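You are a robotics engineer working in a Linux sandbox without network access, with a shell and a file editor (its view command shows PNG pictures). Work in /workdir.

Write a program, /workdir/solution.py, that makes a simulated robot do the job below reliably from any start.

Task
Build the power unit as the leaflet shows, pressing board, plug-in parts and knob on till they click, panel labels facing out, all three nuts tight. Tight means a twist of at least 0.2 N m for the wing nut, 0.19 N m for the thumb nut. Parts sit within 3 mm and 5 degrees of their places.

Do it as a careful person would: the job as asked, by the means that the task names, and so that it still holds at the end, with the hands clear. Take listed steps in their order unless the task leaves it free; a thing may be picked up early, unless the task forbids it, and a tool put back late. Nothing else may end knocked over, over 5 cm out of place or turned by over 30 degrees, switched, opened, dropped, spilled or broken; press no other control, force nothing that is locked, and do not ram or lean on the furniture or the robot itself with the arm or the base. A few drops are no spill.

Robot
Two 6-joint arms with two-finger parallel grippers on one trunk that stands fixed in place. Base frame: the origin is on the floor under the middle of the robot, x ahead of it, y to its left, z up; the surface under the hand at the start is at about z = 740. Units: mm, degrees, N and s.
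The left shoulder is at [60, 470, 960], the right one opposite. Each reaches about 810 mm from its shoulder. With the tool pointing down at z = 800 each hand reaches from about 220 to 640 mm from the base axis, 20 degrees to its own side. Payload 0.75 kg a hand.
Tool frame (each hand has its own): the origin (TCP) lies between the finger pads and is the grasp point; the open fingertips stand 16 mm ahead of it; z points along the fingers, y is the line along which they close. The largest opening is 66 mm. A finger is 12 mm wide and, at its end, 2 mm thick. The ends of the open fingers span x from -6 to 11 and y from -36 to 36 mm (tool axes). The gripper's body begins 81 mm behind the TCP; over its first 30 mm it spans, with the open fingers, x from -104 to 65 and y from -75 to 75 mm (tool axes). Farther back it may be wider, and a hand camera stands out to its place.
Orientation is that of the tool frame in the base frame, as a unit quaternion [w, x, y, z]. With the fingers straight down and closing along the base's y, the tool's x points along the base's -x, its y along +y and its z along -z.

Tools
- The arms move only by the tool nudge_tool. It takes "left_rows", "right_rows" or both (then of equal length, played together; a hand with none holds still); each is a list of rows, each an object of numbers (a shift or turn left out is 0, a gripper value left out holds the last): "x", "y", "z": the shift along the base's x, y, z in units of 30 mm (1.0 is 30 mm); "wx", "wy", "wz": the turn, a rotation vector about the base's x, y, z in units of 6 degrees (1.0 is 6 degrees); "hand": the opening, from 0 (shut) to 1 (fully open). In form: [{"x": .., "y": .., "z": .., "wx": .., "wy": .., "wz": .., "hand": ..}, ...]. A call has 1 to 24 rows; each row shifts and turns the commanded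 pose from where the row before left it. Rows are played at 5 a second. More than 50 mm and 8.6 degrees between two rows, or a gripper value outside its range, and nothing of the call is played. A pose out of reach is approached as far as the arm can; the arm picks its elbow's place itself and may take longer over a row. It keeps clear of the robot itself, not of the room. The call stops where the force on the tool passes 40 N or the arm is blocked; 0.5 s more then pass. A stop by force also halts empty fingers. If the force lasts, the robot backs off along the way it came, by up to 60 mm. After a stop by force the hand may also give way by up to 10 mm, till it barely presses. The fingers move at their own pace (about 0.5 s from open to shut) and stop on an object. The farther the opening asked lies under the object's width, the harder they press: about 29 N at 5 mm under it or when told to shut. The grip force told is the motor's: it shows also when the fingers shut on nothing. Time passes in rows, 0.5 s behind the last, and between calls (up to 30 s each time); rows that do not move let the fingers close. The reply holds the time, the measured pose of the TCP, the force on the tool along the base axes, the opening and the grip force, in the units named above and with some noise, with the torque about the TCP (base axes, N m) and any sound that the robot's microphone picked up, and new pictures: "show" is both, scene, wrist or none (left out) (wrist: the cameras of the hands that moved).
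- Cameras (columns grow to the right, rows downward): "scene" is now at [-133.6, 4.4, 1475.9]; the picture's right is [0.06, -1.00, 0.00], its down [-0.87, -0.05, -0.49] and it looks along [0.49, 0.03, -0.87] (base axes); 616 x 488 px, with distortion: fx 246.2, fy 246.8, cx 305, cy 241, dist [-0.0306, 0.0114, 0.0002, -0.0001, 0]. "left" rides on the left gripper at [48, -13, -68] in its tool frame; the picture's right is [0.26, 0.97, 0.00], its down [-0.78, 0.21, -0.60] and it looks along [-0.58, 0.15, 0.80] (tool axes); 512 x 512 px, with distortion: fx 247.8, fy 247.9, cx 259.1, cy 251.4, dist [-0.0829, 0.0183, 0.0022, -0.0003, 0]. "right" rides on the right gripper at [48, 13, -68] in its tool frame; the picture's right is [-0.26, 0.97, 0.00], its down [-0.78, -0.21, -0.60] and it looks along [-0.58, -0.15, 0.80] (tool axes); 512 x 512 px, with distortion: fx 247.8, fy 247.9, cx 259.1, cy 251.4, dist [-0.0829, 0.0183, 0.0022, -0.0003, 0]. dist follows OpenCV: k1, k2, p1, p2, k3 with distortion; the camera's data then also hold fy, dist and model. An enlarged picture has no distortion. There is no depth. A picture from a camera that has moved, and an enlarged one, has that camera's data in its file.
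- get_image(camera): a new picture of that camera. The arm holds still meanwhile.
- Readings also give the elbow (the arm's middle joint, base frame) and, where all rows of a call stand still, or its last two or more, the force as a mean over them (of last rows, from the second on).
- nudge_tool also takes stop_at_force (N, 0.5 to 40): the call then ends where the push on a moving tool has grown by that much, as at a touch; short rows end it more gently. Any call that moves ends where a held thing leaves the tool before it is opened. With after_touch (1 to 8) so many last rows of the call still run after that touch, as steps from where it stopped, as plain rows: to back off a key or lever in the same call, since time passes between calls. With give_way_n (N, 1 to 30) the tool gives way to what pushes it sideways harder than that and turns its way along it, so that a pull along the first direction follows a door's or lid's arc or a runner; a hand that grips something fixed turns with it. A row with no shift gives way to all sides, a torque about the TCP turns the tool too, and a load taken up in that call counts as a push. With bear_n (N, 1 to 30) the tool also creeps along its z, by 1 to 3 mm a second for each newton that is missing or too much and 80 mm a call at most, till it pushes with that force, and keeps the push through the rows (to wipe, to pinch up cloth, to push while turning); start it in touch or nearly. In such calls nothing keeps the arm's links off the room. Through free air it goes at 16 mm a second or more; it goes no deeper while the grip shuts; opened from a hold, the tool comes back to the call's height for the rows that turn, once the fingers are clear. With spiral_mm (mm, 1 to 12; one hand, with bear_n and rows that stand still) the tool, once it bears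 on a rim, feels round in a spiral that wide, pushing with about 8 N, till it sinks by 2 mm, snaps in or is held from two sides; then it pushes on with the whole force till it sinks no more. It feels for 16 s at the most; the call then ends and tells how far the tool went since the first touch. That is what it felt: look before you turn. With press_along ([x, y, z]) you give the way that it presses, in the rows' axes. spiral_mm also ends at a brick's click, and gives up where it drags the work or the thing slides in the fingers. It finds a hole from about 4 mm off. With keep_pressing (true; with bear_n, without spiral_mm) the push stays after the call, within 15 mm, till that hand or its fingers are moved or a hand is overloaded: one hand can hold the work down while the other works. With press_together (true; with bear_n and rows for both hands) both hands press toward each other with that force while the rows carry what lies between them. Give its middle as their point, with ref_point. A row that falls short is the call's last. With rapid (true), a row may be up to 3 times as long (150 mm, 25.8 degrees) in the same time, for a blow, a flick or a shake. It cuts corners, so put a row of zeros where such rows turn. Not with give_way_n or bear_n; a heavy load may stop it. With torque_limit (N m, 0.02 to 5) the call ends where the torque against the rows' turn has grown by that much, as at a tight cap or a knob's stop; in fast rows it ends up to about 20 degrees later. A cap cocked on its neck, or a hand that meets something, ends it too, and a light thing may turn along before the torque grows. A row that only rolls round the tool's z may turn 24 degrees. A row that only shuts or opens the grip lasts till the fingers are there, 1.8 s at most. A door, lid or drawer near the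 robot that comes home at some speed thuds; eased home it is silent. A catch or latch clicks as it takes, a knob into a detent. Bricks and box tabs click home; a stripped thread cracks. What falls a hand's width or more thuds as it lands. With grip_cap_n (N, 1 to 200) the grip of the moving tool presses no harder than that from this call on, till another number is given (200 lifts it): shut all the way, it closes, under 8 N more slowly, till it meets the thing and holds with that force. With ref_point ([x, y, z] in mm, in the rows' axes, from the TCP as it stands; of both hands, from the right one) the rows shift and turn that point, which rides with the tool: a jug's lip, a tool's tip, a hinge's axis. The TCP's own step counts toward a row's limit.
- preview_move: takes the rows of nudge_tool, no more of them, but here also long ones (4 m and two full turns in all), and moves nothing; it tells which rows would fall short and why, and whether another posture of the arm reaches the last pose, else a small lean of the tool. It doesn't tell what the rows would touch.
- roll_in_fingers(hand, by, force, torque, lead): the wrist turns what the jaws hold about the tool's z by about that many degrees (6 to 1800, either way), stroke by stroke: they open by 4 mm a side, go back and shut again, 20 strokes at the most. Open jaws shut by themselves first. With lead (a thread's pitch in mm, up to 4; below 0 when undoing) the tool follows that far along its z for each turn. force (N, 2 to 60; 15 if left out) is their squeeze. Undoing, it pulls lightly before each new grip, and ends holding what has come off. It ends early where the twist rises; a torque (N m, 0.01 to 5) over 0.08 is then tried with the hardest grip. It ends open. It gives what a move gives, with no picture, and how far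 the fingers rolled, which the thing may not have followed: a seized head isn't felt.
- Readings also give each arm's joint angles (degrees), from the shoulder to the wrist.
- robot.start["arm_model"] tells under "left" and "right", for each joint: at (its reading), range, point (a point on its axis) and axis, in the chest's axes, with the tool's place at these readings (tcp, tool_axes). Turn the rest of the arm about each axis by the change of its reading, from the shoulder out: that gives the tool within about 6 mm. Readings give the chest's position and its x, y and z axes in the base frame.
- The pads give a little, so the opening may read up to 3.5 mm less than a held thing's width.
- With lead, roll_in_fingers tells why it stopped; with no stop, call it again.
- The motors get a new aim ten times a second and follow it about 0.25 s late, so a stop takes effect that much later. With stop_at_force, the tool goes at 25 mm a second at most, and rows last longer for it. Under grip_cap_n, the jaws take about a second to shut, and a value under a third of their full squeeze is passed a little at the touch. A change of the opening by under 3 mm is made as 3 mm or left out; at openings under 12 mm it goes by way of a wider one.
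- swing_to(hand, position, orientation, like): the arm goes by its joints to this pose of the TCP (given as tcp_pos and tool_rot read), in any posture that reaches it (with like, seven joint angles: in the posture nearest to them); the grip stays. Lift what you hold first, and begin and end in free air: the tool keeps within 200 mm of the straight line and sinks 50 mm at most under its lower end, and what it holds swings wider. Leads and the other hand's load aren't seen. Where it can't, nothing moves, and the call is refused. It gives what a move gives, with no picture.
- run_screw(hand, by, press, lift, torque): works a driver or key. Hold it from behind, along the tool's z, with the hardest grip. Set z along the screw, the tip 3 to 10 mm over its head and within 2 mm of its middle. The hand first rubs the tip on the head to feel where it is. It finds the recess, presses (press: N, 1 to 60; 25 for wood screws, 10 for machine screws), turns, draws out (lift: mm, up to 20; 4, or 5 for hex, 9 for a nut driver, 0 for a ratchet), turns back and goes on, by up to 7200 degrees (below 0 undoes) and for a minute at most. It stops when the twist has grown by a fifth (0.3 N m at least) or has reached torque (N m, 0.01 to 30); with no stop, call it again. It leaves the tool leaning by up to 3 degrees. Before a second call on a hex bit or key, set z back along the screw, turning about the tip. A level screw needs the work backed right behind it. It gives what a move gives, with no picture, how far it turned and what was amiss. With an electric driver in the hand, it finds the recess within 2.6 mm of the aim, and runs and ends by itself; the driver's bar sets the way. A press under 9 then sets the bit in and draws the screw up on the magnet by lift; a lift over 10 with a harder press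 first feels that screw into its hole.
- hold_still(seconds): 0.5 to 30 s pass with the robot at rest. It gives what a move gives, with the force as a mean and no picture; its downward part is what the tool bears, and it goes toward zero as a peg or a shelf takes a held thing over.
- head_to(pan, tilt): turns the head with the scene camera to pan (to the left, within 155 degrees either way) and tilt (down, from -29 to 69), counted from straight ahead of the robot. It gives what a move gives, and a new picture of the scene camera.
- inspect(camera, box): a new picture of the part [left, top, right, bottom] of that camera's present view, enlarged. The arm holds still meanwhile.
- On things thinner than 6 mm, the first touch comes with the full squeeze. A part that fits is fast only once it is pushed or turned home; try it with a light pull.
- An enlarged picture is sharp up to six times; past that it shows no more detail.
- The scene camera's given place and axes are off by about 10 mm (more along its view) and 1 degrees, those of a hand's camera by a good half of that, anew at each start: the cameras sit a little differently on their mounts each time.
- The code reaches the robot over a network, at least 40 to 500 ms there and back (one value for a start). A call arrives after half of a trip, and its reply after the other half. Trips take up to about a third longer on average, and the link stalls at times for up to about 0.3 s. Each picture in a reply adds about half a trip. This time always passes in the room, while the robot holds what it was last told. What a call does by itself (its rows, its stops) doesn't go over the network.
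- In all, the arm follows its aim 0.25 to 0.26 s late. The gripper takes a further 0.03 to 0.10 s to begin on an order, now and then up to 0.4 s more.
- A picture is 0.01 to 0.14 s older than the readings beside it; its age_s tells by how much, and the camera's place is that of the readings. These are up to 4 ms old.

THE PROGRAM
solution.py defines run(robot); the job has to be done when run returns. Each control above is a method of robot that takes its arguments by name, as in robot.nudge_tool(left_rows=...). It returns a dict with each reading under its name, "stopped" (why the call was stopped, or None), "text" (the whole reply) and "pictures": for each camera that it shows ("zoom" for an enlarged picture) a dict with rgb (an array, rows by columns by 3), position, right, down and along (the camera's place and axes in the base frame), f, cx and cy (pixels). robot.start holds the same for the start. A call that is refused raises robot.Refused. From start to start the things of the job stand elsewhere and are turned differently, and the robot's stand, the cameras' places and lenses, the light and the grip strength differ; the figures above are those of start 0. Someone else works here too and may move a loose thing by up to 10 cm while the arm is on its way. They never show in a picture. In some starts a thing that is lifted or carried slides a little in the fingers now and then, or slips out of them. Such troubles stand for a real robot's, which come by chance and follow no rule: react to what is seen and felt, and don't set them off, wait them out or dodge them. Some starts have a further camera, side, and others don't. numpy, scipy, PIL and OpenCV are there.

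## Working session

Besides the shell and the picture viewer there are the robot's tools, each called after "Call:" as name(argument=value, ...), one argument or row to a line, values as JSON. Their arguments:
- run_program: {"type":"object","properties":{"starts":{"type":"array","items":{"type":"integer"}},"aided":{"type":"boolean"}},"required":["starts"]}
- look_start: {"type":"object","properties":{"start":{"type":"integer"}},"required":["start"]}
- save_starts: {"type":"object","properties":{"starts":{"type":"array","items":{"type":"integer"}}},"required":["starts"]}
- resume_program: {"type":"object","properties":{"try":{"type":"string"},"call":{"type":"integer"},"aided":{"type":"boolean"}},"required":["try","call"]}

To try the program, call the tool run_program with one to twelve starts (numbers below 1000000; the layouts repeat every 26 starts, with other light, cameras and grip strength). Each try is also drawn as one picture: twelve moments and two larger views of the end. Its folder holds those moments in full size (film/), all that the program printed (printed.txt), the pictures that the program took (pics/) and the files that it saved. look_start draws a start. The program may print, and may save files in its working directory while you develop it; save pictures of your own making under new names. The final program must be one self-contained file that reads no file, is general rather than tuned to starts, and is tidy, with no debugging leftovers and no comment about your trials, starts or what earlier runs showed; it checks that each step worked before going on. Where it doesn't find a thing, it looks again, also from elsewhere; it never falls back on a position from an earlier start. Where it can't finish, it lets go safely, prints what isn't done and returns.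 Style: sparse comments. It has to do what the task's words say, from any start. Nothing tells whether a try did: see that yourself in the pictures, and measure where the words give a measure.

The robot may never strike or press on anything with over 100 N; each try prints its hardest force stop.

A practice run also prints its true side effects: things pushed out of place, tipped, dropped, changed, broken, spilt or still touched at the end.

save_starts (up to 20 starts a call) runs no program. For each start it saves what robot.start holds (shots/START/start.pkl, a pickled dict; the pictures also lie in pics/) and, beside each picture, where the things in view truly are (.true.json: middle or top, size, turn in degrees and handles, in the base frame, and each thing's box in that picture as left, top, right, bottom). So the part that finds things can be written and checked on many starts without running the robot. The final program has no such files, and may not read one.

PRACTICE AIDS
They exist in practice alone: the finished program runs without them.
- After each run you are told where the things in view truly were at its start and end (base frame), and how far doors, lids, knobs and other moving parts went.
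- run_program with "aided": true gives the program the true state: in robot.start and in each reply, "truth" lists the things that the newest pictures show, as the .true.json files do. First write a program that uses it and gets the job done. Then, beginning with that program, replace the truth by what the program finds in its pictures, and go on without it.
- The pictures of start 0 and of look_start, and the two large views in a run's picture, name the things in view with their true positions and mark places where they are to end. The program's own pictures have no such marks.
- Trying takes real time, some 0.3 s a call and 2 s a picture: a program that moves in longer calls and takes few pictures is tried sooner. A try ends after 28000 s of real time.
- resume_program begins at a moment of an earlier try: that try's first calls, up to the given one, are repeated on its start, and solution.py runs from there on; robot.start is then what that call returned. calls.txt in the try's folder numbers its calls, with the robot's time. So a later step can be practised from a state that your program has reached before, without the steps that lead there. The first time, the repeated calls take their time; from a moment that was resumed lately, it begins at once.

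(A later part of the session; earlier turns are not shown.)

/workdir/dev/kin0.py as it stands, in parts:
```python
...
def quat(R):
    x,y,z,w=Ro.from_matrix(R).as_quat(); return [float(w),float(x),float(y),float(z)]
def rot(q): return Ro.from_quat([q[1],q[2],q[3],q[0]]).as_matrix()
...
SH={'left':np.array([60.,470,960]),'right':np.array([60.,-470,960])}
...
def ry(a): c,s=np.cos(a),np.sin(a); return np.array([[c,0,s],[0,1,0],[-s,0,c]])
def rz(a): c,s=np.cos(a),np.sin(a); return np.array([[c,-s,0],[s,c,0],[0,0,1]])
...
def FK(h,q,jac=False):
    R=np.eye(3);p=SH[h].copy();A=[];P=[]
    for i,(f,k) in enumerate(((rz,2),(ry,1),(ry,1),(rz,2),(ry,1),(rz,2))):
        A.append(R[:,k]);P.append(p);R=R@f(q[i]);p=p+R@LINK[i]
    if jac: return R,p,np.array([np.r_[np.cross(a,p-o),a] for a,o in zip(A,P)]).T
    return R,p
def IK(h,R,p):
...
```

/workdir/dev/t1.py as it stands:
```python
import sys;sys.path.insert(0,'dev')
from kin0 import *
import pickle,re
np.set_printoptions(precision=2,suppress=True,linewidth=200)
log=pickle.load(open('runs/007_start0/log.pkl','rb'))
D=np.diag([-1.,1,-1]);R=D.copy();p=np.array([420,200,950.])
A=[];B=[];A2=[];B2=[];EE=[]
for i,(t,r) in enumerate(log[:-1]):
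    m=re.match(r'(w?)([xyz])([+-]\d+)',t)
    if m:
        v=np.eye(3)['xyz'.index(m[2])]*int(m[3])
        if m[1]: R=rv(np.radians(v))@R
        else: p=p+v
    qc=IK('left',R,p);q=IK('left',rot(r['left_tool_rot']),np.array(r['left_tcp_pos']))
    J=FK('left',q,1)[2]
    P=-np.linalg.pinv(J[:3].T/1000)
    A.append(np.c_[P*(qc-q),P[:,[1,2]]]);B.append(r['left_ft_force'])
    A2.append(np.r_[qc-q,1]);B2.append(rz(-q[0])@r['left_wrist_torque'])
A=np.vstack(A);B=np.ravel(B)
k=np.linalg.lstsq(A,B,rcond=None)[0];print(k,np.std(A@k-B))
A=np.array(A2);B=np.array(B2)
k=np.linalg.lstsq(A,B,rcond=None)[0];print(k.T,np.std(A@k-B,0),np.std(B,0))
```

```bash
cd /workdir && cat >> dev/t1.py <<'E'
B=np.array([rz(np.radians(r['left_joint angles'][0]))@r['left_ft_force'] for t,r in log[:-1]])
k=np.linalg.lstsq(A,B,rcond=None)[0];print(k.T,np.std(A@k-B,0),np.std(B,0))
Rz=rz(-q[0]);Jl=np.vstack([Rz@J[:3]/1000,Rz@J[3:]]);print(Jl)
K=np.diag([43,265,227,78,37,10.4])
print(-np.linalg.inv(Jl.T)@K)
print(-np.linalg.inv(Jl[:3,:3].T)@K[:3,:3])
for lam in (.03,.1,.3,1,3):
    print(lam);print((-np.linalg.inv(Jl@Jl.T+np.diag([0,0,0,lam,lam,lam]))@Jl@K)[[0,1,2,4]])
E
python3 dev/t1.py
```

```text
[ 71.09 114.59 542.    38.13 321.65  -0.     1.74   4.65] 1.8788001922114397
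[[  8.51   0.69   1.87  -9.31   2.61  -6.72   0.03]
 [  3.48   3.84  24.83 -10.83   2.61  -9.55   0.27]
 [  0.2    0.38   1.22   2.9    1.54   3.74   0.02]] [0.04 0.12 0.02] [0.05 0.2  0.03]
[[ -10.97 -359.45  940.84 -143.68  676.35  -48.24    2.61]
 [-120.37    6.15   26.36   -7.22   35.27   19.73    0.27]
 [  12.03  142.9   405.47   -8.56  196.11   -4.09    5.03]] [2.27 0.4  0.78] [8.12 0.5  2.18]
[[ 0.   -0.02 -0.28 -0.   -0.2   0.  ]
 [ 0.45  0.   -0.    0.19 -0.   -0.  ]
 [ 0.   -0.45 -0.28 -0.    0.01 -0.  ]
 [ 0.   -0.   -0.    0.96 -0.   -0.03]
 [ 0.    1.    1.   -0.    1.   -0.  ]
 [ 1.    0.    0.   -0.27 -0.   -1.  ]]
[[   0.   -872.41 1176.84   -0.03  -70.01    0.02]
 [ -94.57    0.     -0.     -6.07   -0.07  -22.67]
 [   0.    246.23  454.08   -0.05 -108.39    0.03]
 [  18.88    0.04    0.07  -79.05    0.      7.43]
 [   0.   -175.85  231.82   -0.02  -50.23    0.01]
 [  -0.65    0.14   -0.19    2.72    0.04   10.15]]
[[   0.   -627.31  853.75]
 [ -96.03    0.23   -0.31]
 [  -0.    625.68  -46.14]]
0.03
[[  -0.   -824.21 1113.31   -0.02  -56.24    0.01]
 [ -93.32    0.01   -0.01  -11.34   -0.06  -21.55]
 [  -0.    272.14  419.91   -0.04 -100.99    0.02]
 [  -0.   -159.9   210.78   -0.02  -45.67    0.01]]
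0.1
[[  -0.   -739.82 1002.06    0.    -32.14    0.01]
 [ -90.95    0.03   -0.02  -21.27   -0.06  -19.37]
 [  -0.    317.53  360.09   -0.02  -88.02    0.02]
 [  -0.   -131.96  173.95   -0.01  -37.69    0.01]]
0.3
[[  -0.01 -607.09  827.09    0.03    5.78    0.01]
 [ -86.77    0.07   -0.04  -38.75   -0.05  -15.19]
 [  -0.01  388.9   265.99    0.    -67.64    0.02]
 [  -0.    -88.02  116.03    0.    -25.14    0.01]]
1
[[  -0.01 -464.    638.46    0.05   46.65    0.  ]
 [ -82.03    0.12   -0.08  -58.61   -0.04   -8.98]
 [  -0.01  465.85  164.56    0.02  -45.66    0.01]
 [  -0.    -40.65   53.58    0.01  -11.61    0.  ]]
3
[[  -0.01 -389.6   540.38    0.05   67.9     0.  ]
 [ -80.35    0.15   -0.11  -65.65   -0.03   -4.33]
 [  -0.01  505.86  111.82    0.03  -34.23    0.  ]
 [  -0.    -16.02   21.11    0.01   -4.58    0.  ]]
```

```bash
cd /workdir && cat >> dev/kin0.py <<'E'
LO=np.radians([-175,-104,12,-175,-105,-175]);HI=np.radians([175,70,178,175,126,175])
def ok(q): return q is not None and (q>LO+.03).all() and (q<HI-.03).all() and q[4]>.15
class Arm:
    def __init__(s,robot,h):
        s.robot=robot;s.h=h;r=s.r=robot.start
        s.R=rot(r[h+'_tool_rot']);s.p=np.array(r[h+'_tcp_pos'])
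        c=r['pictures'][h]
        s.Rc=s.R.T@np.array([c['right'],c['down'],c['along']]).T;s.pc=s.R.T@(c['position']-s.p)
    def swing(s,R,p):
        s.r=s.robot.swing_to(hand=s.h,position=list(map(float,p)),orientation=quat(R));s.R=R;s.p=np.array(p,float)
    def play(s,poses,**kw):
        for k in range(0,len(poses),24):
            rows=[]
            for R,p in poses[k:k+24]:
                d=(p-s.p)/30;w=np.degrees(Ro.from_matrix(R@s.R.T).as_rotvec())/6
                rows.append(dict(zip(('x','y','z','wx','wy','wz'),map(float,np.r_[d,w]))));s.R,s.p=R,p
            s.r=s.robot.nudge_tool(**{s.h+'_rows':rows},**kw)
            if s.r['stopped']: print('STOP',s.r['stopped']);break
        return s.r
    def jmove(s,R,p):
        a=IK(s.h,s.R,s.p);b=IK(s.h,R,p)
        n=int(max(np.linalg.norm(p-s.p)/30,np.degrees(np.abs(b-a)).sum()/8,1))+1
        out=[]
        for i in range(1,n+1):
            Ri,pi=FK(s.h,a+(b-a)*i/n);out.append((Ri,pi))
        return s.play(out)
    def view(s,P,roll,dist,row=.0,tilt0=0):
        for tilt in np.radians(np.arange(tilt0,70,5)):
            az=np.arctan2(*(np.array(P)-SH[s.h])[1::-1])
            for _ in range(3):
                R=rz(az)@ry(np.pi-tilt)@rz(roll)
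                d=np.array([0,row,1.]);d/=np.linalg.norm(d)
                p=np.array(P)-R@(s.pc+s.Rc@d*dist)
                az=np.arctan2(*(p-SH[s.h])[1::-1])
            if ok(IK(s.h,R,p)): return R,p
E
cat > solution.py <<'E'
import sys; sys.path.insert(0,'/workdir/dev')
from kin0 import *
import pickle
def run(robot):
    T={}
    for t in robot.start['truth']: T[t['name']+('2' if t['name'] in T else '')]=np.array(t['centre'])
    L=Arm(robot,'left');Rr=Arm(robot,'right')
    D=np.diag([-1.,1,-1])
    Rr.swing(D,[300,-450,1000]);L.swing(D,[400,200,1000])
    log=[]
    def shot(a,tag,boxes):
        r=robot.hold_still(seconds=.5)
        pics=[robot.get_image(camera=a.h)['pictures'][a.h]]+[robot.inspect(camera=a.h,box=b)['pictures']['zoom'] for b in boxes]
        log.append((tag,a.h,{k:v for k,v in r.items() if k not in('pictures','truth')},pics))
    c=T['unit chassis'].copy();c[2]=760
    for roll in (-165,-110,-55,0,55,110,165):
        v=L.view(c,np.radians(roll),300,-.55)
        if v: L.jmove(*v);shot(L,'chassis',[[x,y,x+130,y+130] for y in (0,115) for x in (70,190,310)])
    for roll in (-165,-110,-55,0,55,110,165)[::-1]:
        v=L.view(T['main board'],np.radians(roll),200,-.55)
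        if v and v[1][2]>850: L.jmove(*v);shot(L,'board',[[x,y,x+130,y+130] for y in (0,115) for x in (75,195,315)])
    pickle.dump(log,open('log.pkl','wb'))
    print(len(log))
E
cat > dev/vis.py <<'E'
import numpy as np,cv2,pickle
def stitch(pics,F=None):
    F=F or np.mean([p['f'] for p in pics])
    x0=min(-p['cx']/p['f'] for p in pics);x1=max((512-p['cx'])/p['f'] for p in pics)
    y0=min(-p['cy']/p['f'] for p in pics);y1=max((512-p['cy'])/p['f'] for p in pics)
    sz=(int((x1-x0)*F),int((y1-y0)*F));cx,cy=-x0*F,-y0*F
    W=np.zeros((sz[1],sz[0],3),np.uint8)
    for p in pics:
        s=F/p['f'];M=np.array([[s,0,cx-s*p['cx']],[0,s,cy-s*p['cy']]])
        w=cv2.warpAffine(p['rgb'],M,sz);m=cv2.erode(cv2.warpAffine(np.ones(p['rgb'].shape[:2],np.uint8),M,sz,flags=0),np.ones((3,3)))
        W[m>0]=w[m>0]
    o=dict(pics[0]);o.update(rgb=W,f=F,cx=cx,cy=cy);return o
def save(n,im): cv2.imwrite(f'/workdir/pics/{n}.png',np.ascontiguousarray(im[...,::-1]) if im.ndim==3 else im)
def grid(ims,nc,sz=None):
    if sz: ims=[cv2.resize(i,sz,interpolation=cv2.INTER_AREA) for i in ims]
    h=max(i.shape[0] for i in ims);w=max(i.shape[1] for i in ims)
    W=np.zeros((h*((len(ims)+nc-1)//nc),w*nc,3),np.uint8)
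    for k,i in enumerate(ims): W[k//nc*h:k//nc*h+i.shape[0],k%nc*w:k%nc*w+i.shape[1]]=i if i.ndim==3 else i[...,None]
    return W
def bright(im,g=.6): return (255*(im/255.)**g).astype(np.uint8)
E
```

```text
(no output)
```

Call:
run_program(
  starts=[18],
  aided=true,
)

```text
start 18: the program ran to its end; ended at 78 s after 128 calls; force stops 0; side effects: none; picture: runs/008_start18/film.png
truly, at the start (base frame, mm): unit chassis middle [485.0, 267.0, 781.0], turned -83.0 degrees; white transformer seat middle [249.0, 358.0, 747.0], turned 154.0 degrees; ring transformer middle [286.0, 263.0, 755.0], turned -88.0 degrees; clamp disc middle [205.0, -28.0, 744.0], turned 129.0 degrees; case fan middle [617.0, -126.0, 765.0], turned 140.0 degrees; white front panel middle [490.0, 555.0, 775.0], turned -90.0 degrees; black rear panel middle [530.0, 555.0, 775.0], turned -90.0 degrees; unit lid middle [332.0, 626.0, 753.0], turned 112.0 degrees; main board middle [491.0, 15.0, 752.0], turned -84.0 degrees; blue capacitor middle [303.0, 119.0, 752.0], turned -13.0 degrees; blue capacitor middle [371.0, 19.0, 752.0], turned -64.0 degrees; yellow choke middle [543.0, -244.0, 751.0], turned -172.0 degrees; red relay middle [304.0, -66.0, 751.0], turned -142.0 degrees; black heat sink middle [600.0, 26.0, 756.0], turned -86.0 degrees; white fuse middle [276.0, 25.0, 755.0], turned -90.0 degrees; white fuse middle [312.0, 25.0, 755.0], turned -90.0 degrees
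truly, at the end (base frame, mm): unit chassis middle [485.0, 267.0, 781.0], turned -83.0 degrees; white transformer seat middle [249.0, 358.0, 747.0], turned 154.0 degrees; ring transformer middle [286.0, 263.0, 755.0], turned -88.0 degrees; clamp disc middle [205.0, -28.0, 744.0], turned 129.0 degrees; case fan middle [617.0, -126.0, 765.0], turned 140.0 degrees; white front panel middle [490.0, 555.0, 775.0], turned -90.0 degrees; black rear panel middle [530.0, 555.0, 775.0], turned -90.0 degrees; unit lid middle [332.0, 626.0, 753.0], turned 112.0 degrees; main board middle [491.0, 15.0, 752.0], turned -84.0 degrees; blue capacitor middle [303.0, 119.0, 752.0], turned -13.0 degrees; blue capacitor middle [371.0, 19.0, 752.0], turned -64.0 degrees; yellow choke middle [543.0, -244.0, 751.0], turned -172.0 degrees; red relay middle [304.0, -66.0, 751.0], turned -142.0 degrees; black heat sink middle [600.0, 26.0, 756.0], turned -86.0 degrees; white fuse middle [276.0, 25.0, 755.0], turned -90.0 degrees; white fuse middle [312.0, 25.0, 755.0], turned -90.0 degrees
14
```

```bash
cd /workdir && python3 -c "
import sys;sys.path.insert(0,'dev')
from vis import *
log=pickle.load(open('runs/008_start18/log.pkl','rb'))
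S=[stitch(l[3][1:]) for l in log]
pickle.dump(S,open('dev/S18.pkl','wb'))
print(S[0]['rgb'].shape)
save('a',grid([s['rgb'][::-1,::-1] for s in S],4,(480,310)))
"
```

```text
(960, 1455, 3)
```

View /workdir/pics/a.png

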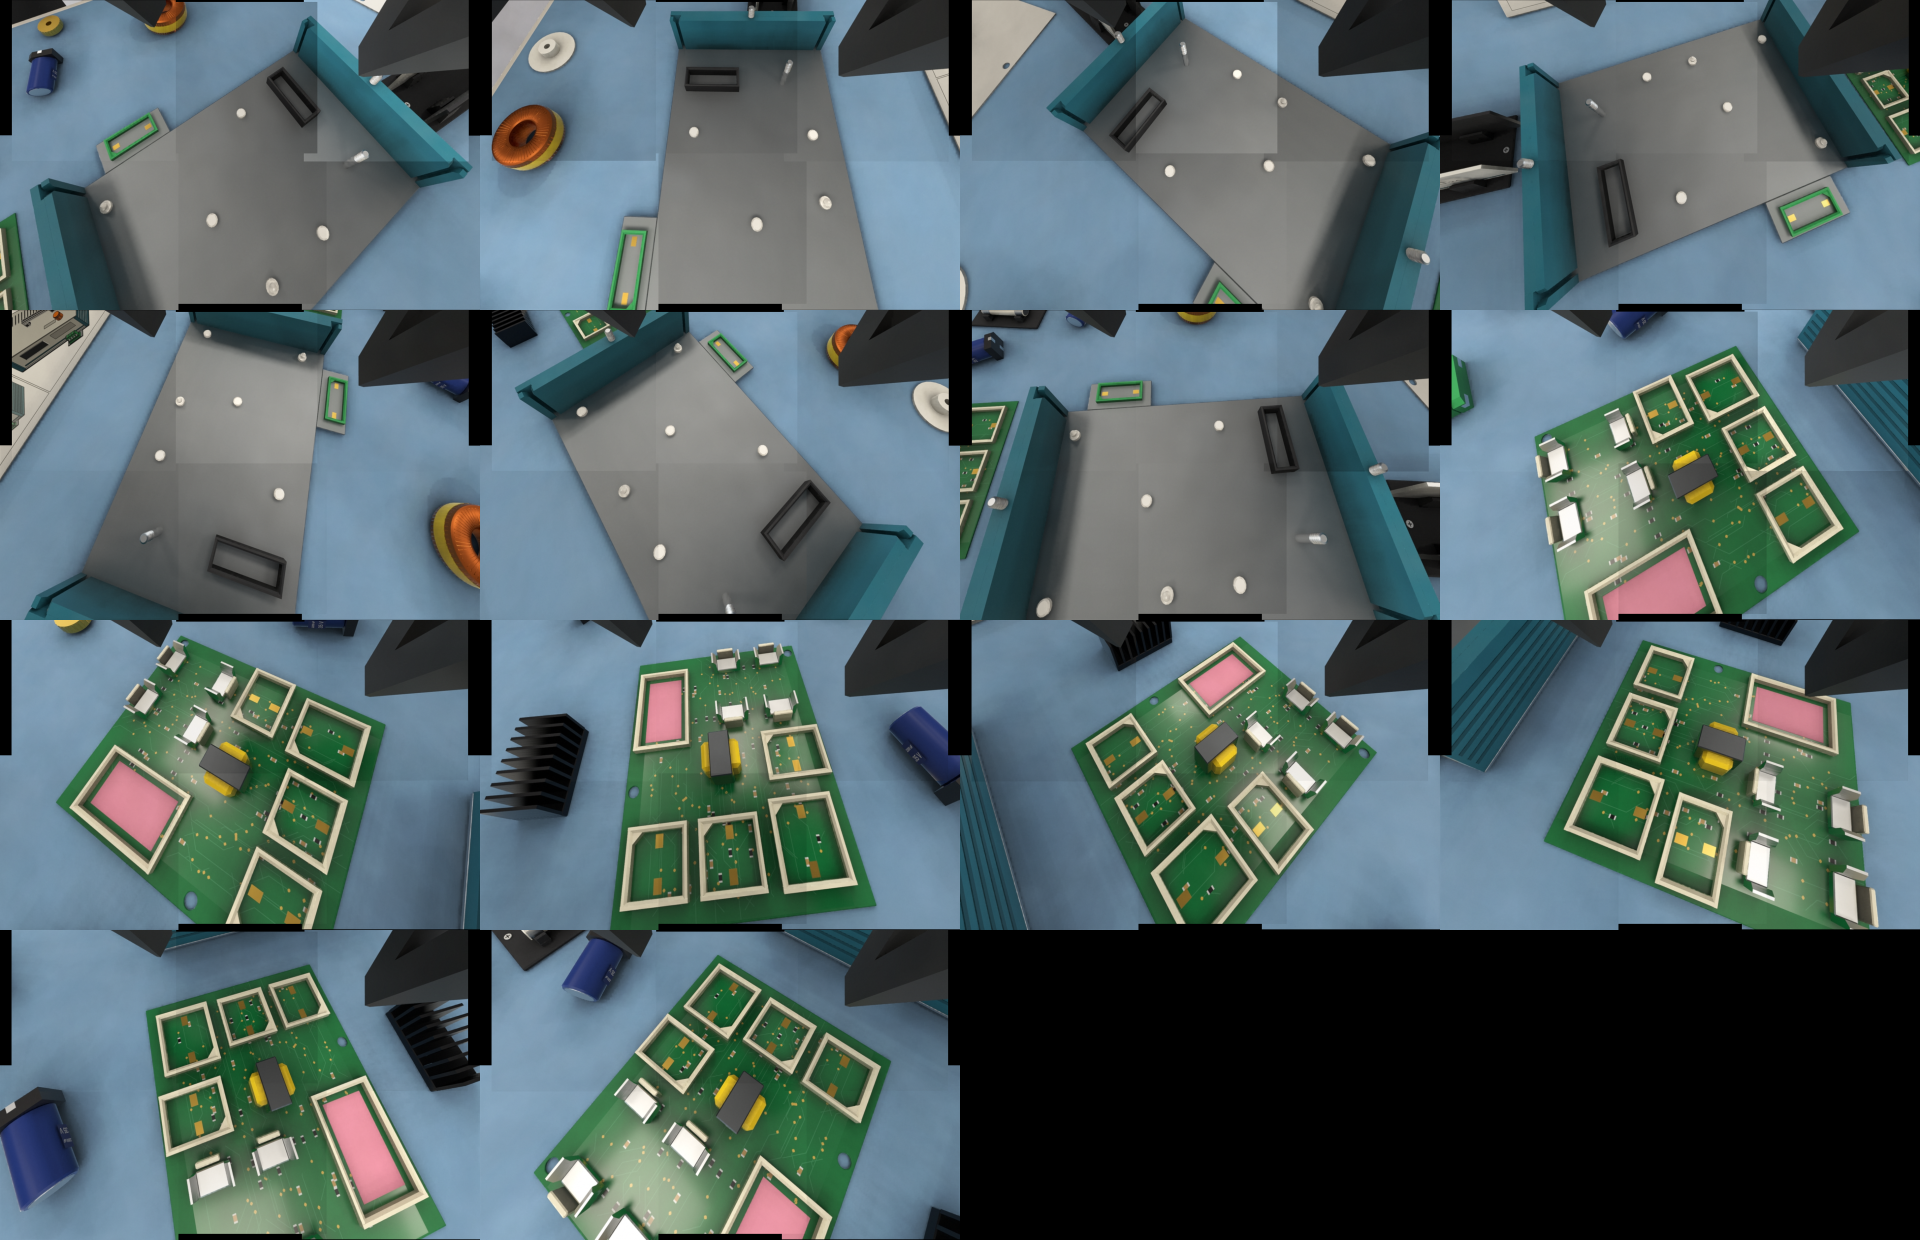

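```bash
cd /workdir && cat >> dev/vis.py <<'E'
def project(c,P):
    d=np.asarray(P,float)-c['position'];z=d@c['along'];x=d@c['right']/z;y=d@c['down']/z
    if 'dist' in c:
        k1,k2,p1,p2,_=c['dist'];r=x*x+y*y;g=1+k1*r+k2*r*r
        x,y=x*g+2*p1*x*y+p2*(r+2*x*x),y*g+p1*(r+2*y*y)+2*p2*x*y
    return np.stack([c['cx']+c['f']*x,c['cy']+c.get('fy',c['f'])*y],-1)
E
python3 -c "
import sys;sys.path.insert(0,'dev')
from vis import *
c=pickle.load(open('shots/18/start.pkl','rb'))['pictures']['scene']
X,Y=np.mgrid[800:150:-1,800:-500:-1]
uv=project(c,np.stack([X,Y,X*0+748],-1)).astype(np.float32)
save('a',cv2.remap(c['rgb'],uv[...,0],uv[...,1],cv2.INTER_CUBIC))
S=pickle.load(open('dev/S18.pkl','rb'))
save('b',S[11]['rgb'][::-1,::-1][40:,280:1380])
"
```

```text
(no output)
```

View /workdir/pics/a.png

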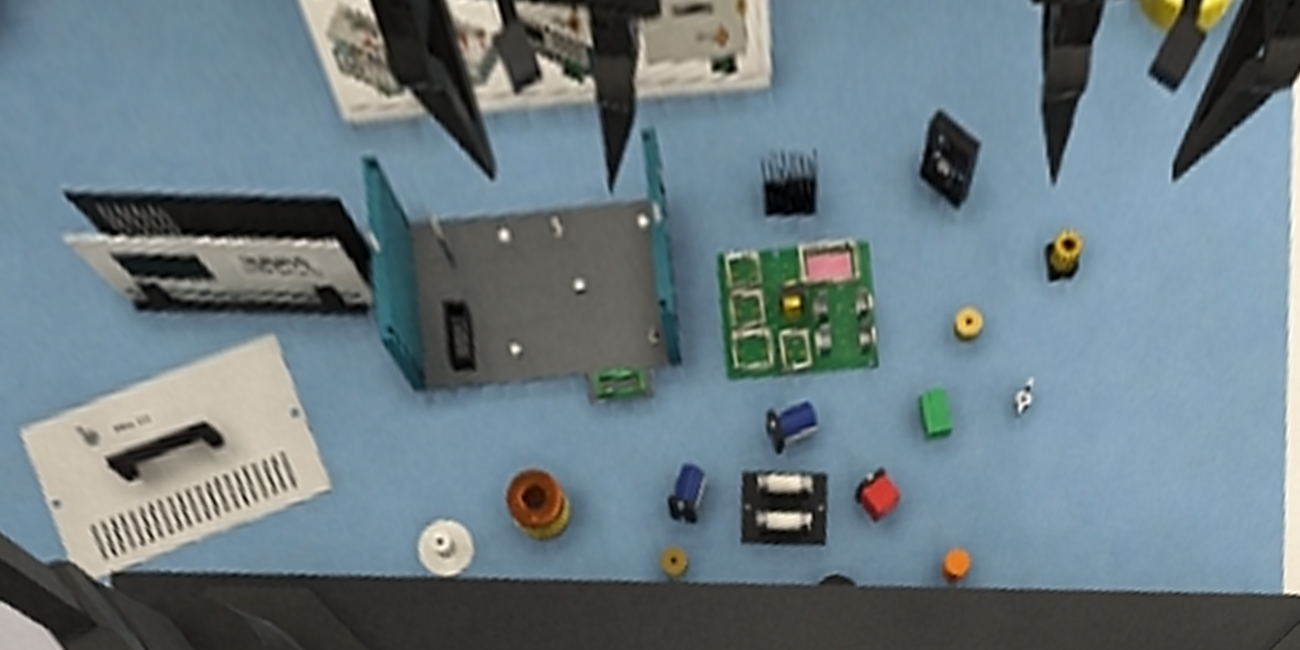

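View /workdir/pics/b.png

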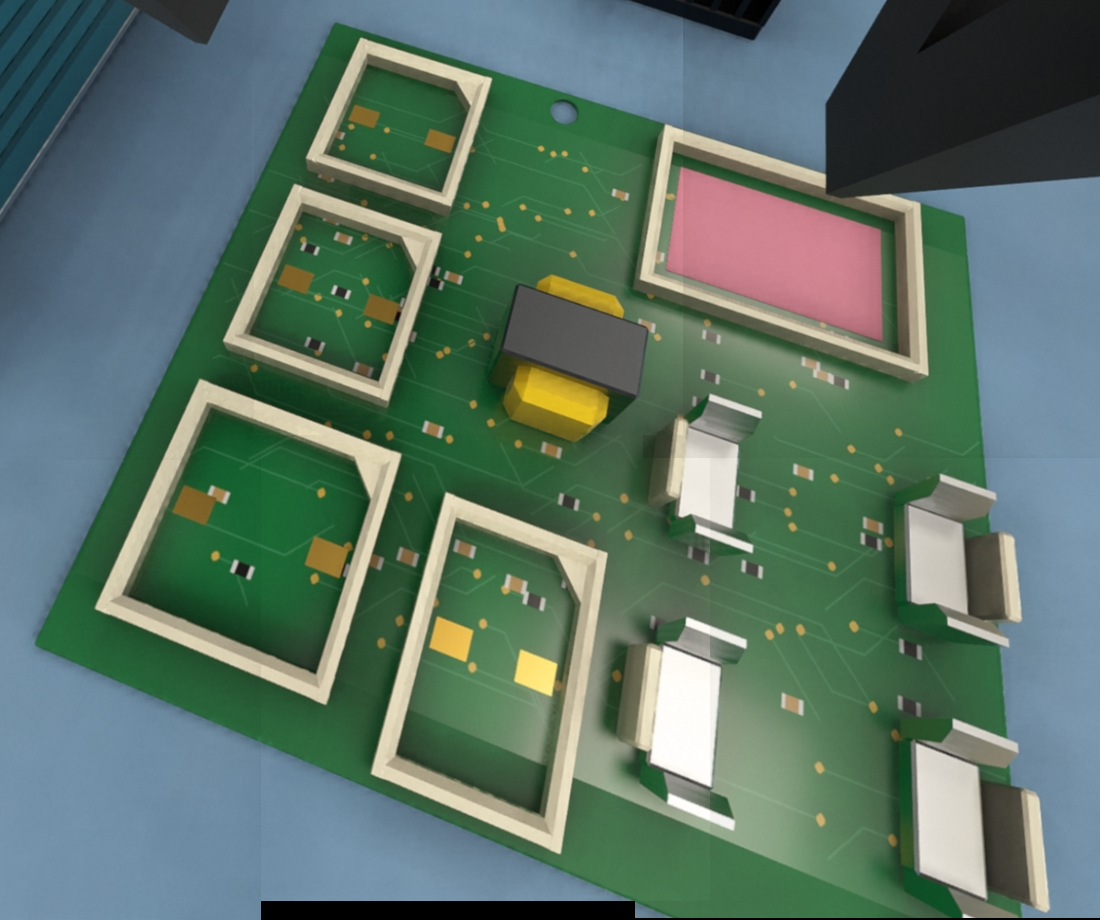

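```bash
cd /workdir && cat > solution.py <<'E'
import sys; sys.path.insert(0,'/workdir/dev')
from kin0 import *
import pickle
def run(robot):
    T={}
    for t in robot.start['truth']: T[t['name']+('2' if t['name'] in T else '')]=np.array(t['centre'])
    T.update(nut=[477,-168,745],nut2=[238,127,745],wing=[402,-223,747],term=[388,-135,750],knob=[237,-157,750])
    L=Arm(robot,'left');Rr=Arm(robot,'right')
    D=np.diag([-1.,1,-1])
    Rr.swing(D,[350,-300,1000]);L.swing(D,[400,300,1000])
    log=[]
    def shot(a,tag,boxes):
        r=robot.hold_still(seconds=.5)
        pics=[robot.get_image(camera=a.h)['pictures'][a.h]]+[robot.inspect(camera=a.h,box=b)['pictures']['zoom'] for b in boxes]
        log.append((tag,a.h,{k:v for k,v in r.items() if k not in('pictures','truth')},pics))
    for a,names in ((Rr,['case fan','yellow choke','nut','wing','term','knob','red relay','clamp disc','blue capacitor2','black heat sink']),(L,['blue capacitor','white fuse2','ring transformer','white transformer seat'])):
        rolls=[-160,-80,0,80,160]
        for n in names:
            for roll in rolls:
                v=a.view(T[n],np.radians(roll),185,0.05)
                if v and v[1][2]>805 and v[1][0]>275 and not (a is L and v[1][0]>350 and v[1][2]<860 and v[1][1]>100):
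                    a.jmove(v[0],v[1]+[0,0,0]);shot(a,n,[[205,205,315,315]])
            rolls=rolls[::-1]
        a.jmove(D,np.array([380,350 if a is L else -350,1000.]))
    for roll in (-165,-80,0,80,165):
        v=L.view(T['unit lid'],np.radians(roll),300,-.55)
        if v: L.jmove(*v);shot(L,'lid',[[x,y,x+150,y+150] for y in (0,135) for x in (40,180,320)])
    for roll in (165,100,0,-100,-165):
        v=L.view(np.array([510,555,780]),np.radians(roll),290,-.3)
        if v: L.jmove(*v);shot(L,'panel',[[x,y,x+150,y+150] for y in (0,135) for x in (40,180,320)])
    L.jmove(D,np.array([400,250,950.]))
    for w in (0,.15,.3,.5,.75,1):
        robot.nudge_tool(left_rows=[{'hand':w}],right_rows=[{'hand':w}])
        shot(L,'fing',[[140,140,400,400]]);shot(Rr,'fing',[[120,140,380,400]])
    pickle.dump(log,open('log.pkl','wb'))
    print([l[0][-6:] for l in log])
E
```

```text
(no output)
```

Call:
run_program(
  starts=[18],
  aided=true,
)

```text
start 18: the program ran to its end; ended at 429 s after 344 calls; force stops 0; side effects: none; picture: runs/009_start18/film.png
truly, at the start (base frame, mm): unit chassis middle [485.0, 267.0, 781.0], turned -83.0 degrees; white transformer seat middle [249.0, 358.0, 747.0], turned 154.0 degrees; ring transformer middle [286.0, 263.0, 755.0], turned -88.0 degrees; clamp disc middle [205.0, -28.0, 744.0], turned 129.0 degrees; case fan middle [617.0, -126.0, 765.0], turned 140.0 degrees; white front panel middle [490.0, 555.0, 775.0], turned -90.0 degrees; black rear panel middle [530.0, 555.0, 775.0], turned -90.0 degrees; unit lid middle [332.0, 626.0, 753.0], turned 112.0 degrees; main board middle [491.0, 15.0, 752.0], turned -84.0 degrees; blue capacitor middle [303.0, 119.0, 752.0], turned -13.0 degrees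; blue capacitor middle [371.0, 19.0, 752.0], turned -64.0 degrees; yellow choke middle [543.0, -244.0, 751.0], turned -172.0 degrees; red relay middle [304.0, -66.0, 751.0], turned -142.0 degrees; black heat sink middle [600.0, 26.0, 756.0], turned -86.0 degrees; white fuse middle [276.0, 25.0, 755.0], turned -90.0 degrees; white fuse middle [312.0, 25.0, 755.0], turned -90.0 degrees
truly, at the end (base frame, mm): unit chassis middle [485.0, 267.0, 781.0], turned -83.0 degrees; white transformer seat middle [249.0, 358.0, 747.0], turned 154.0 degrees; ring transformer middle [286.0, 263.0, 755.0], turned -88.0 degrees; clamp disc middle [205.0, -28.0, 744.0], turned 129.0 degrees; case fan middle [617.0, -126.0, 765.0], turned 140.0 degrees; white front panel middle [490.0, 555.0, 775.0], turned -90.0 degrees; black rear panel middle [530.0, 555.0, 775.0], turned -90.0 degrees; unit lid middle [332.0, 626.0, 753.0], turned 112.0 degrees; main board middle [491.0, 15.0, 752.0], turned -84.0 degrees; blue capacitor middle [303.0, 119.0, 752.0], turned -13.0 degrees; blue capacitor middle [371.0, 19.0, 752.0], turned -64.0 degrees; yellow choke middle [543.0, -244.0, 751.0], turned -172.0 degrees; red relay middle [304.0, -66.0, 751.0], turned -142.0 degrees; black heat sink middle [600.0, 26.0, 756.0], turned -86.0 degrees; white fuse middle [276.0, 25.0, 755.0], turned -90.0 degrees; white fuse middle [312.0, 25.0, 755.0], turned -90.0 degrees
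['se fan', 'se fan', 'se fan', 'se fan', 'se fan', ' choke', ' choke', ' choke', ' choke', ' choke', 'nut', 'nut', 'nut', 'nut', 'nut', 'wing', 'wing', 'wing', 'wing', 'wing', 'term', 'term', 'term', 'term', 'term', 'knob', ' relay', ' relay', ' relay', 'citor2', 'citor2', 'citor2', 'citor2', 'citor2', 't sink', 't sink', 't sink', 't sink', 't sink', 'acitor', 'acitor', ' fuse2', ' fuse2', ' fuse2', 'former', 'former', 'r seat', 'r seat', 'lid', 'lid', 'lid', 'lid', 'lid', 'panel', 'panel', 'panel', 'panel', 'panel', 'fing', 'fing', 'fing', 'fing', 'fing', 'fing', 'fing', 'fing', 'fing', 'fing', 'fing', 'fing']
```

```bash
cd /workdir && python3 -c "
import sys;sys.path.insert(0,'dev')
from vis import *
log=pickle.load(open('runs/009_start18/log.pkl','rb'))
def lab(im,t):
    im=np.ascontiguousarray(im);cv2.putText(im,str(t),(3,16),0,.6,(255,255,0),2);return im
I=[lab(bright(l[3][1]['rgb'][::-1,::-1],.7)[60:440,60:440],i) for i,l in enumerate(log[:48])]
save('a',grid([I[i] for i in (0,1,2,3,4,5,6,7,8,9,10,15,16,17,25,20,21,22,23,24)],5))
save('b',grid([I[i] for i in (26,27,28,39,40,29,30,31,32,33,34,35,36,37,38,41,42,43,44,46)],5))
"
```

```text
(no output)
```

View /workdir/pics/a.png

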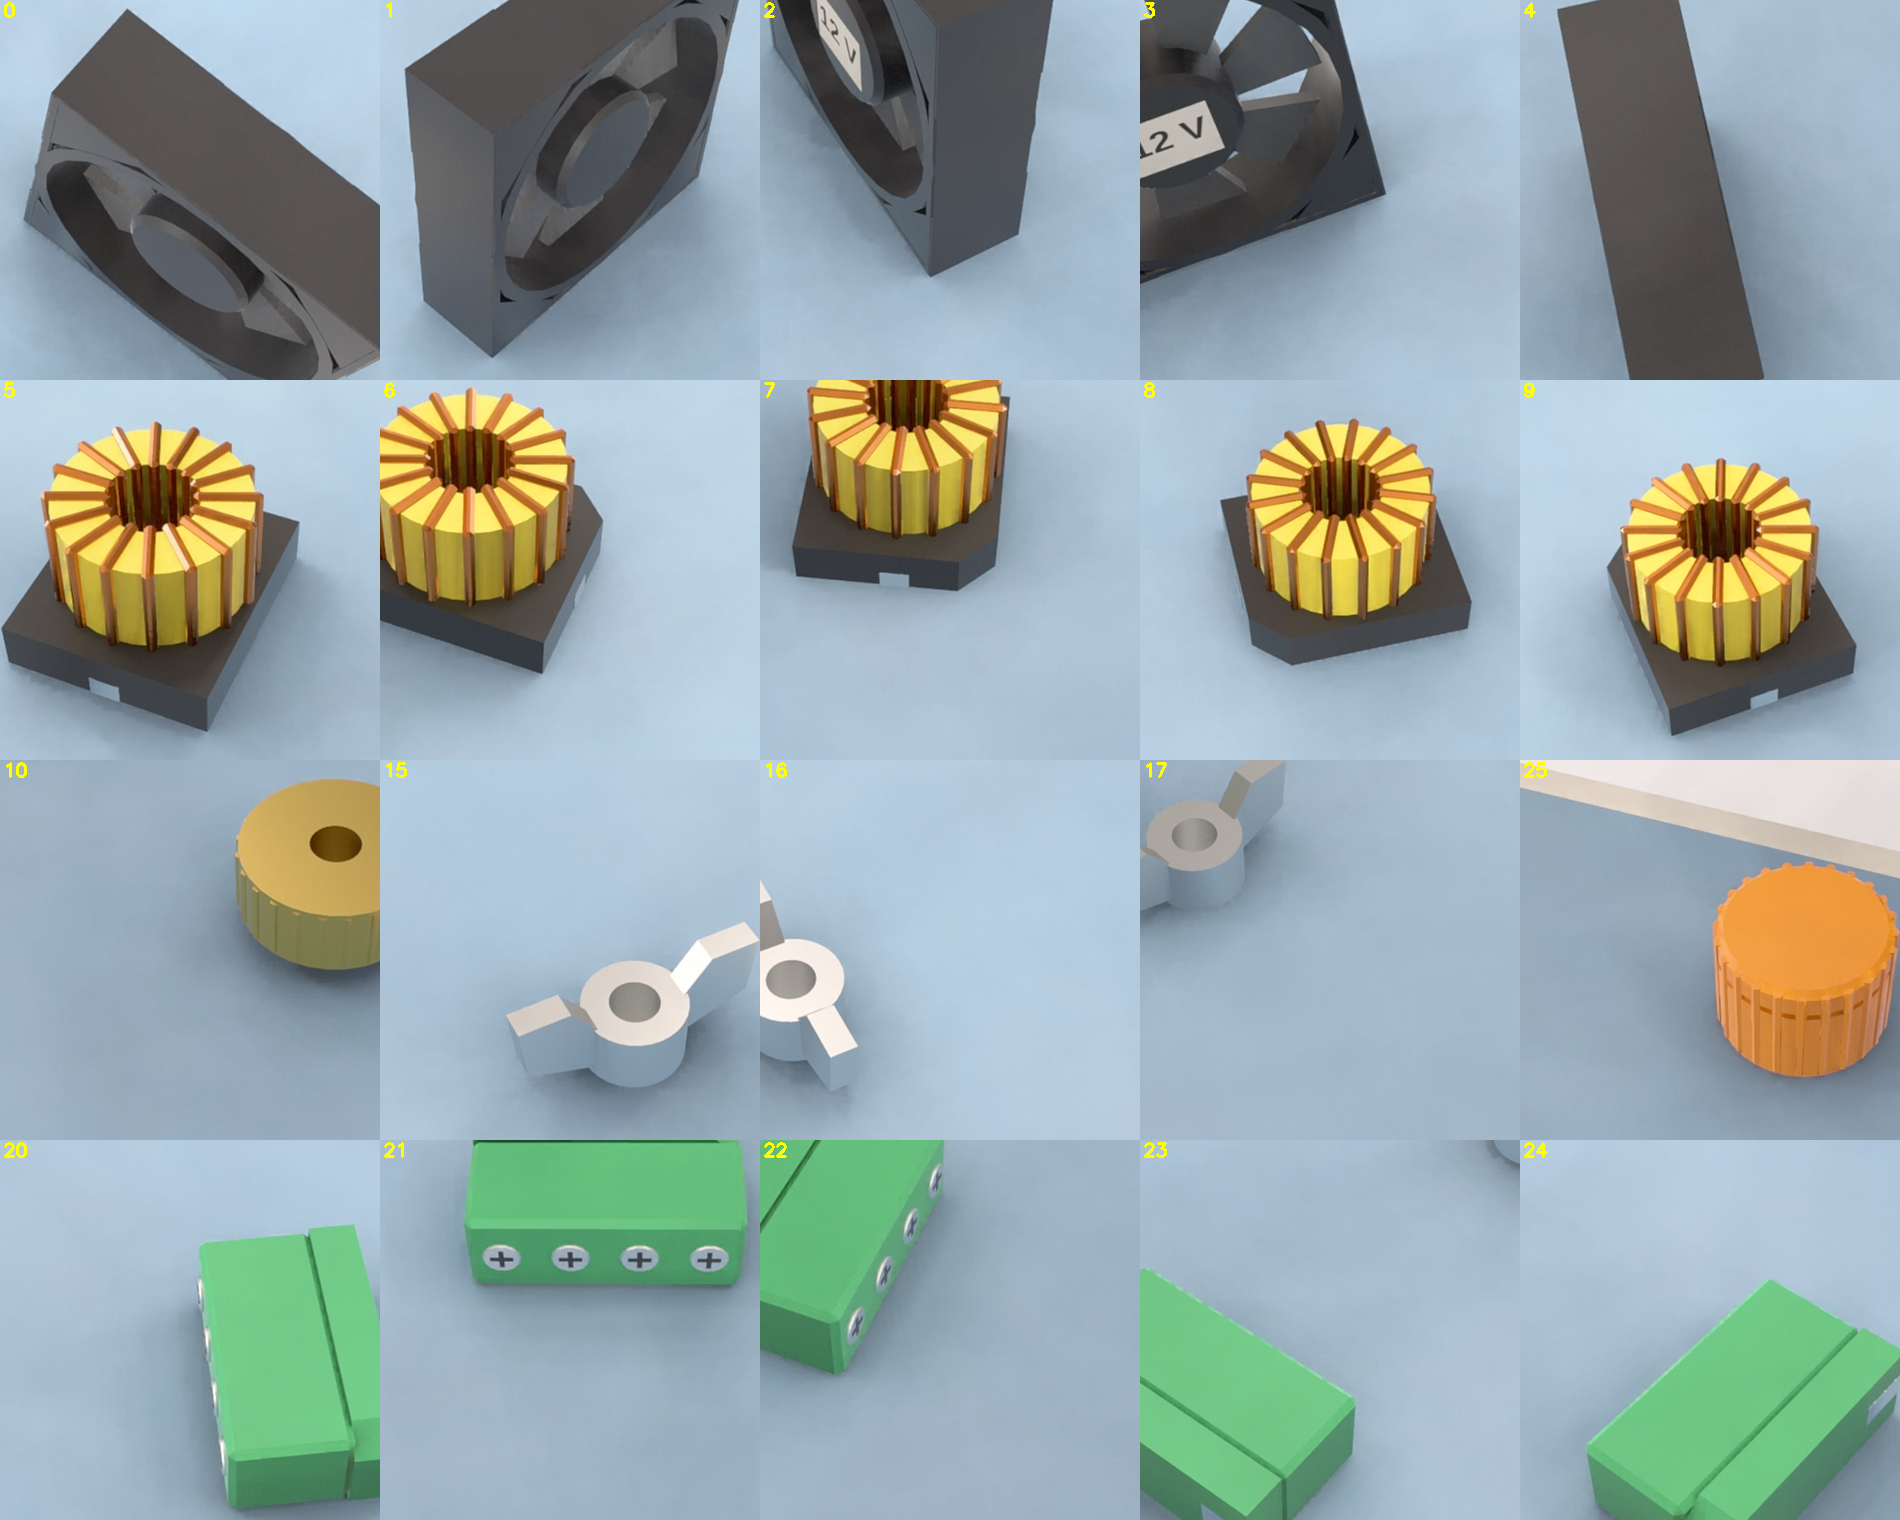

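View /workdir/pics/b.png

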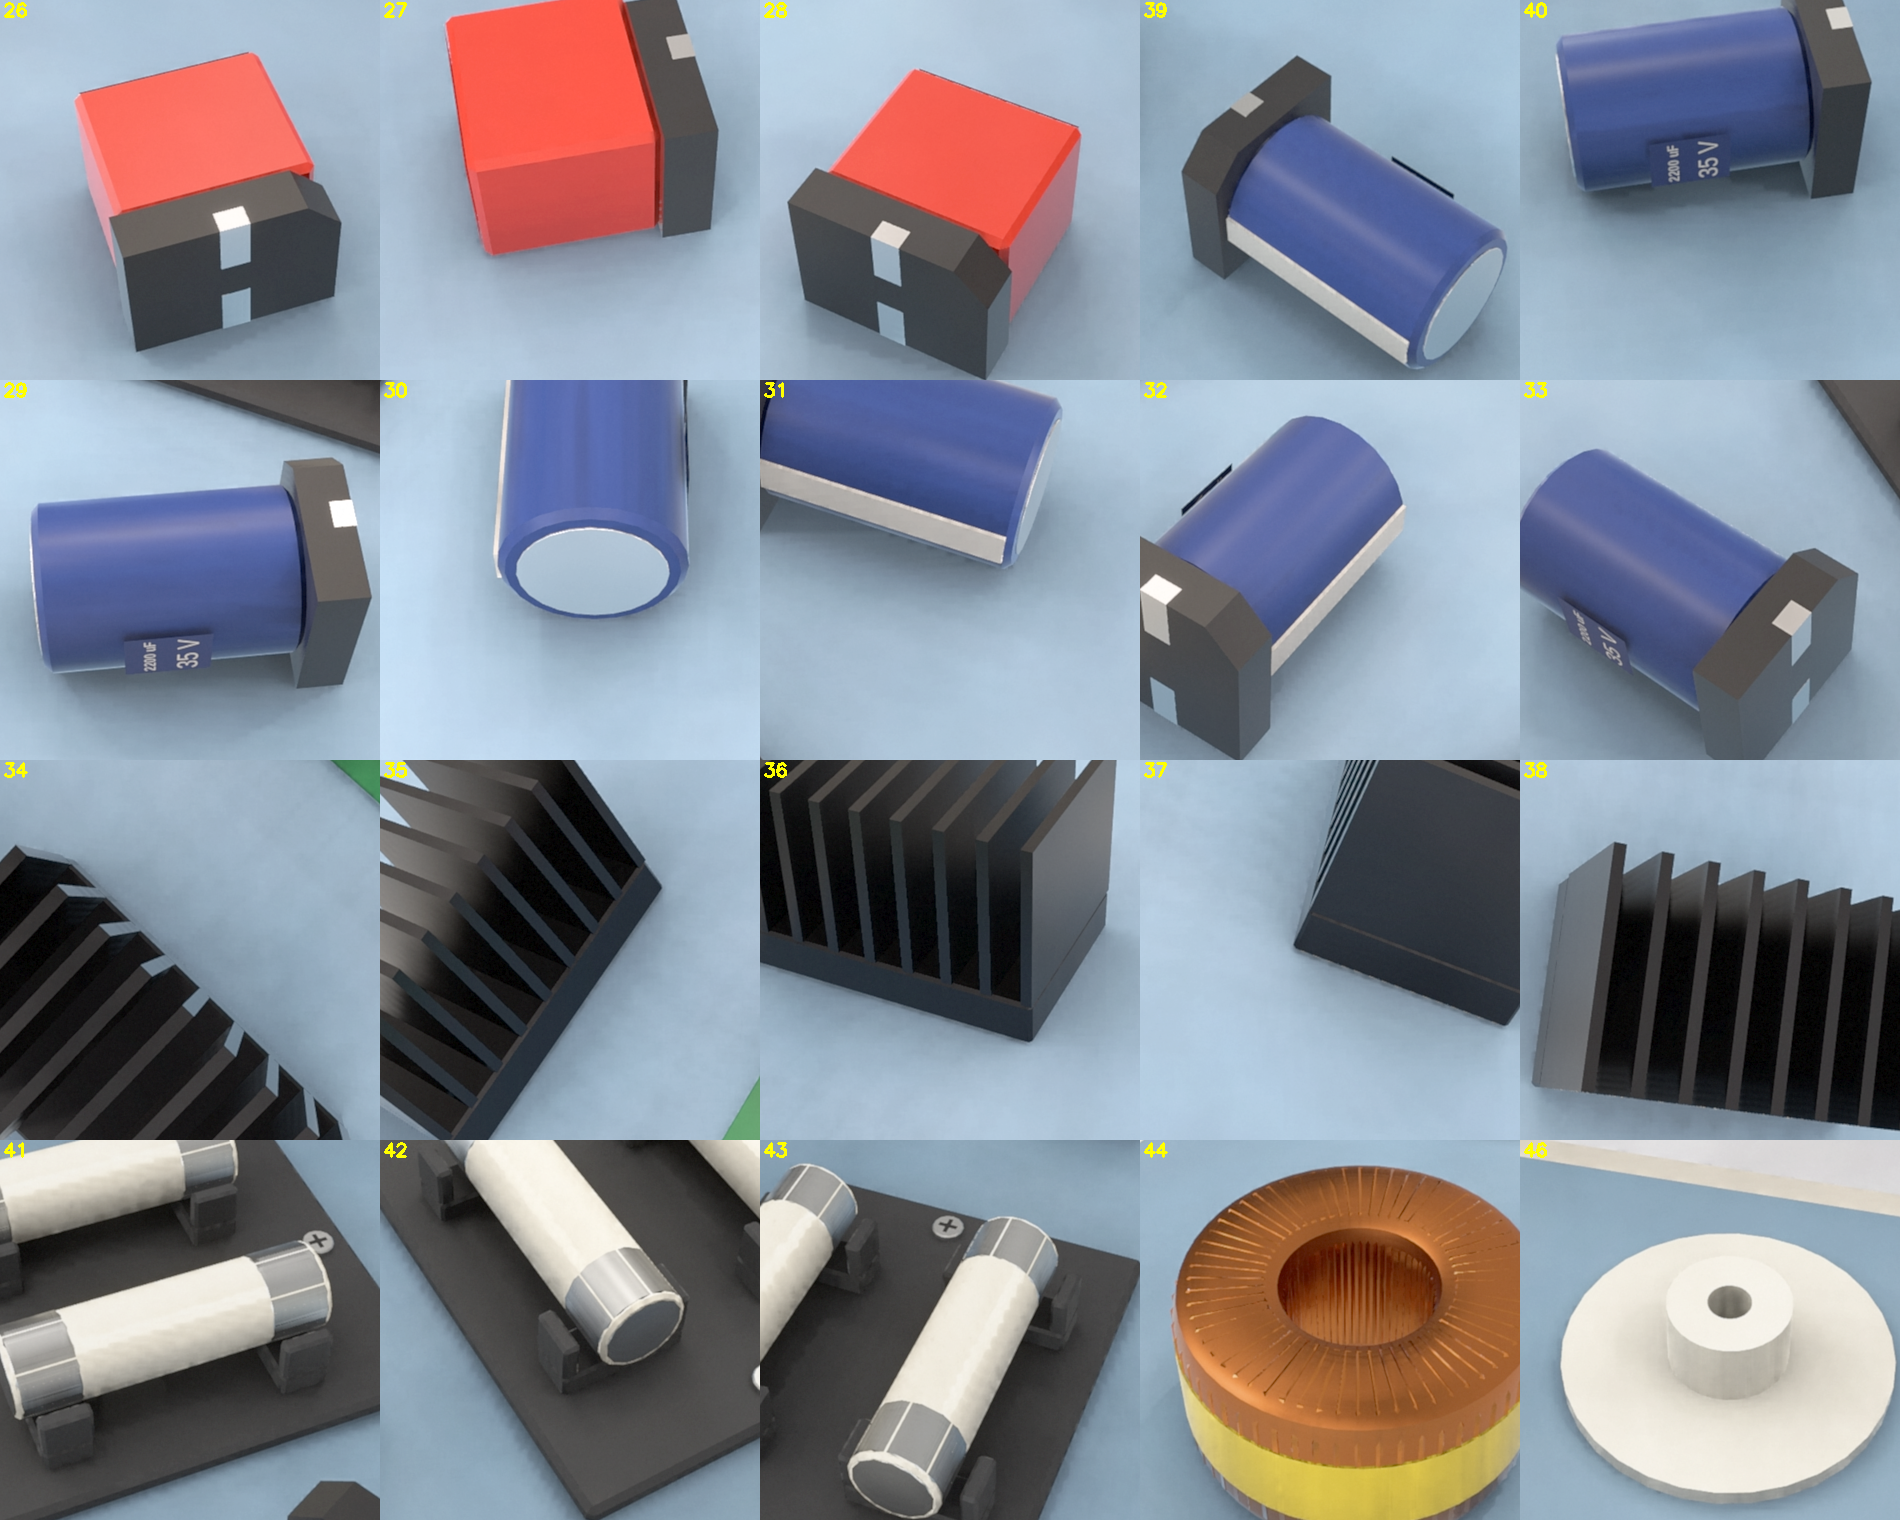

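```bash
cd /workdir && python3 -c "
import sys;sys.path.insert(0,'dev')
from vis import *
log=pickle.load(open('runs/009_start18/log.pkl','rb'))
S=[stitch(l[3][1:]) for l in log[48:58]]
pickle.dump(S,open('dev/S18b.pkl','wb'))
save('a',grid([bright(S[i]['rgb'][::-1,::-1],.7) for i in (1,2,3,5,6,7,8,9,4)],3,(600,400)))
save('b',grid([bright(log[i][3][k]['rgb'],.6) for i,k in ((58,0),(58,1),(62,1),(68,1),(59,0),(59,1),(63,1),(69,1))],4,(400,400)))
print([(l[2]['left_width'],l[2]['left_grasp_force']) for l in log[58::2]])
im=cv2.imread('pics/leaf.png');cv2.imwrite('pics/c.png',cv2.resize(im[340:780,1920:2330],None,fx=2,fy=2,interpolation=cv2.INTER_CUBIC))
"
```

```text
[(0.0, 22.8), (9.9, 0.0), (20.0, 0.0), (32.9, 0.0), (49.0, 0.1), (66.0, 0.0)]
```

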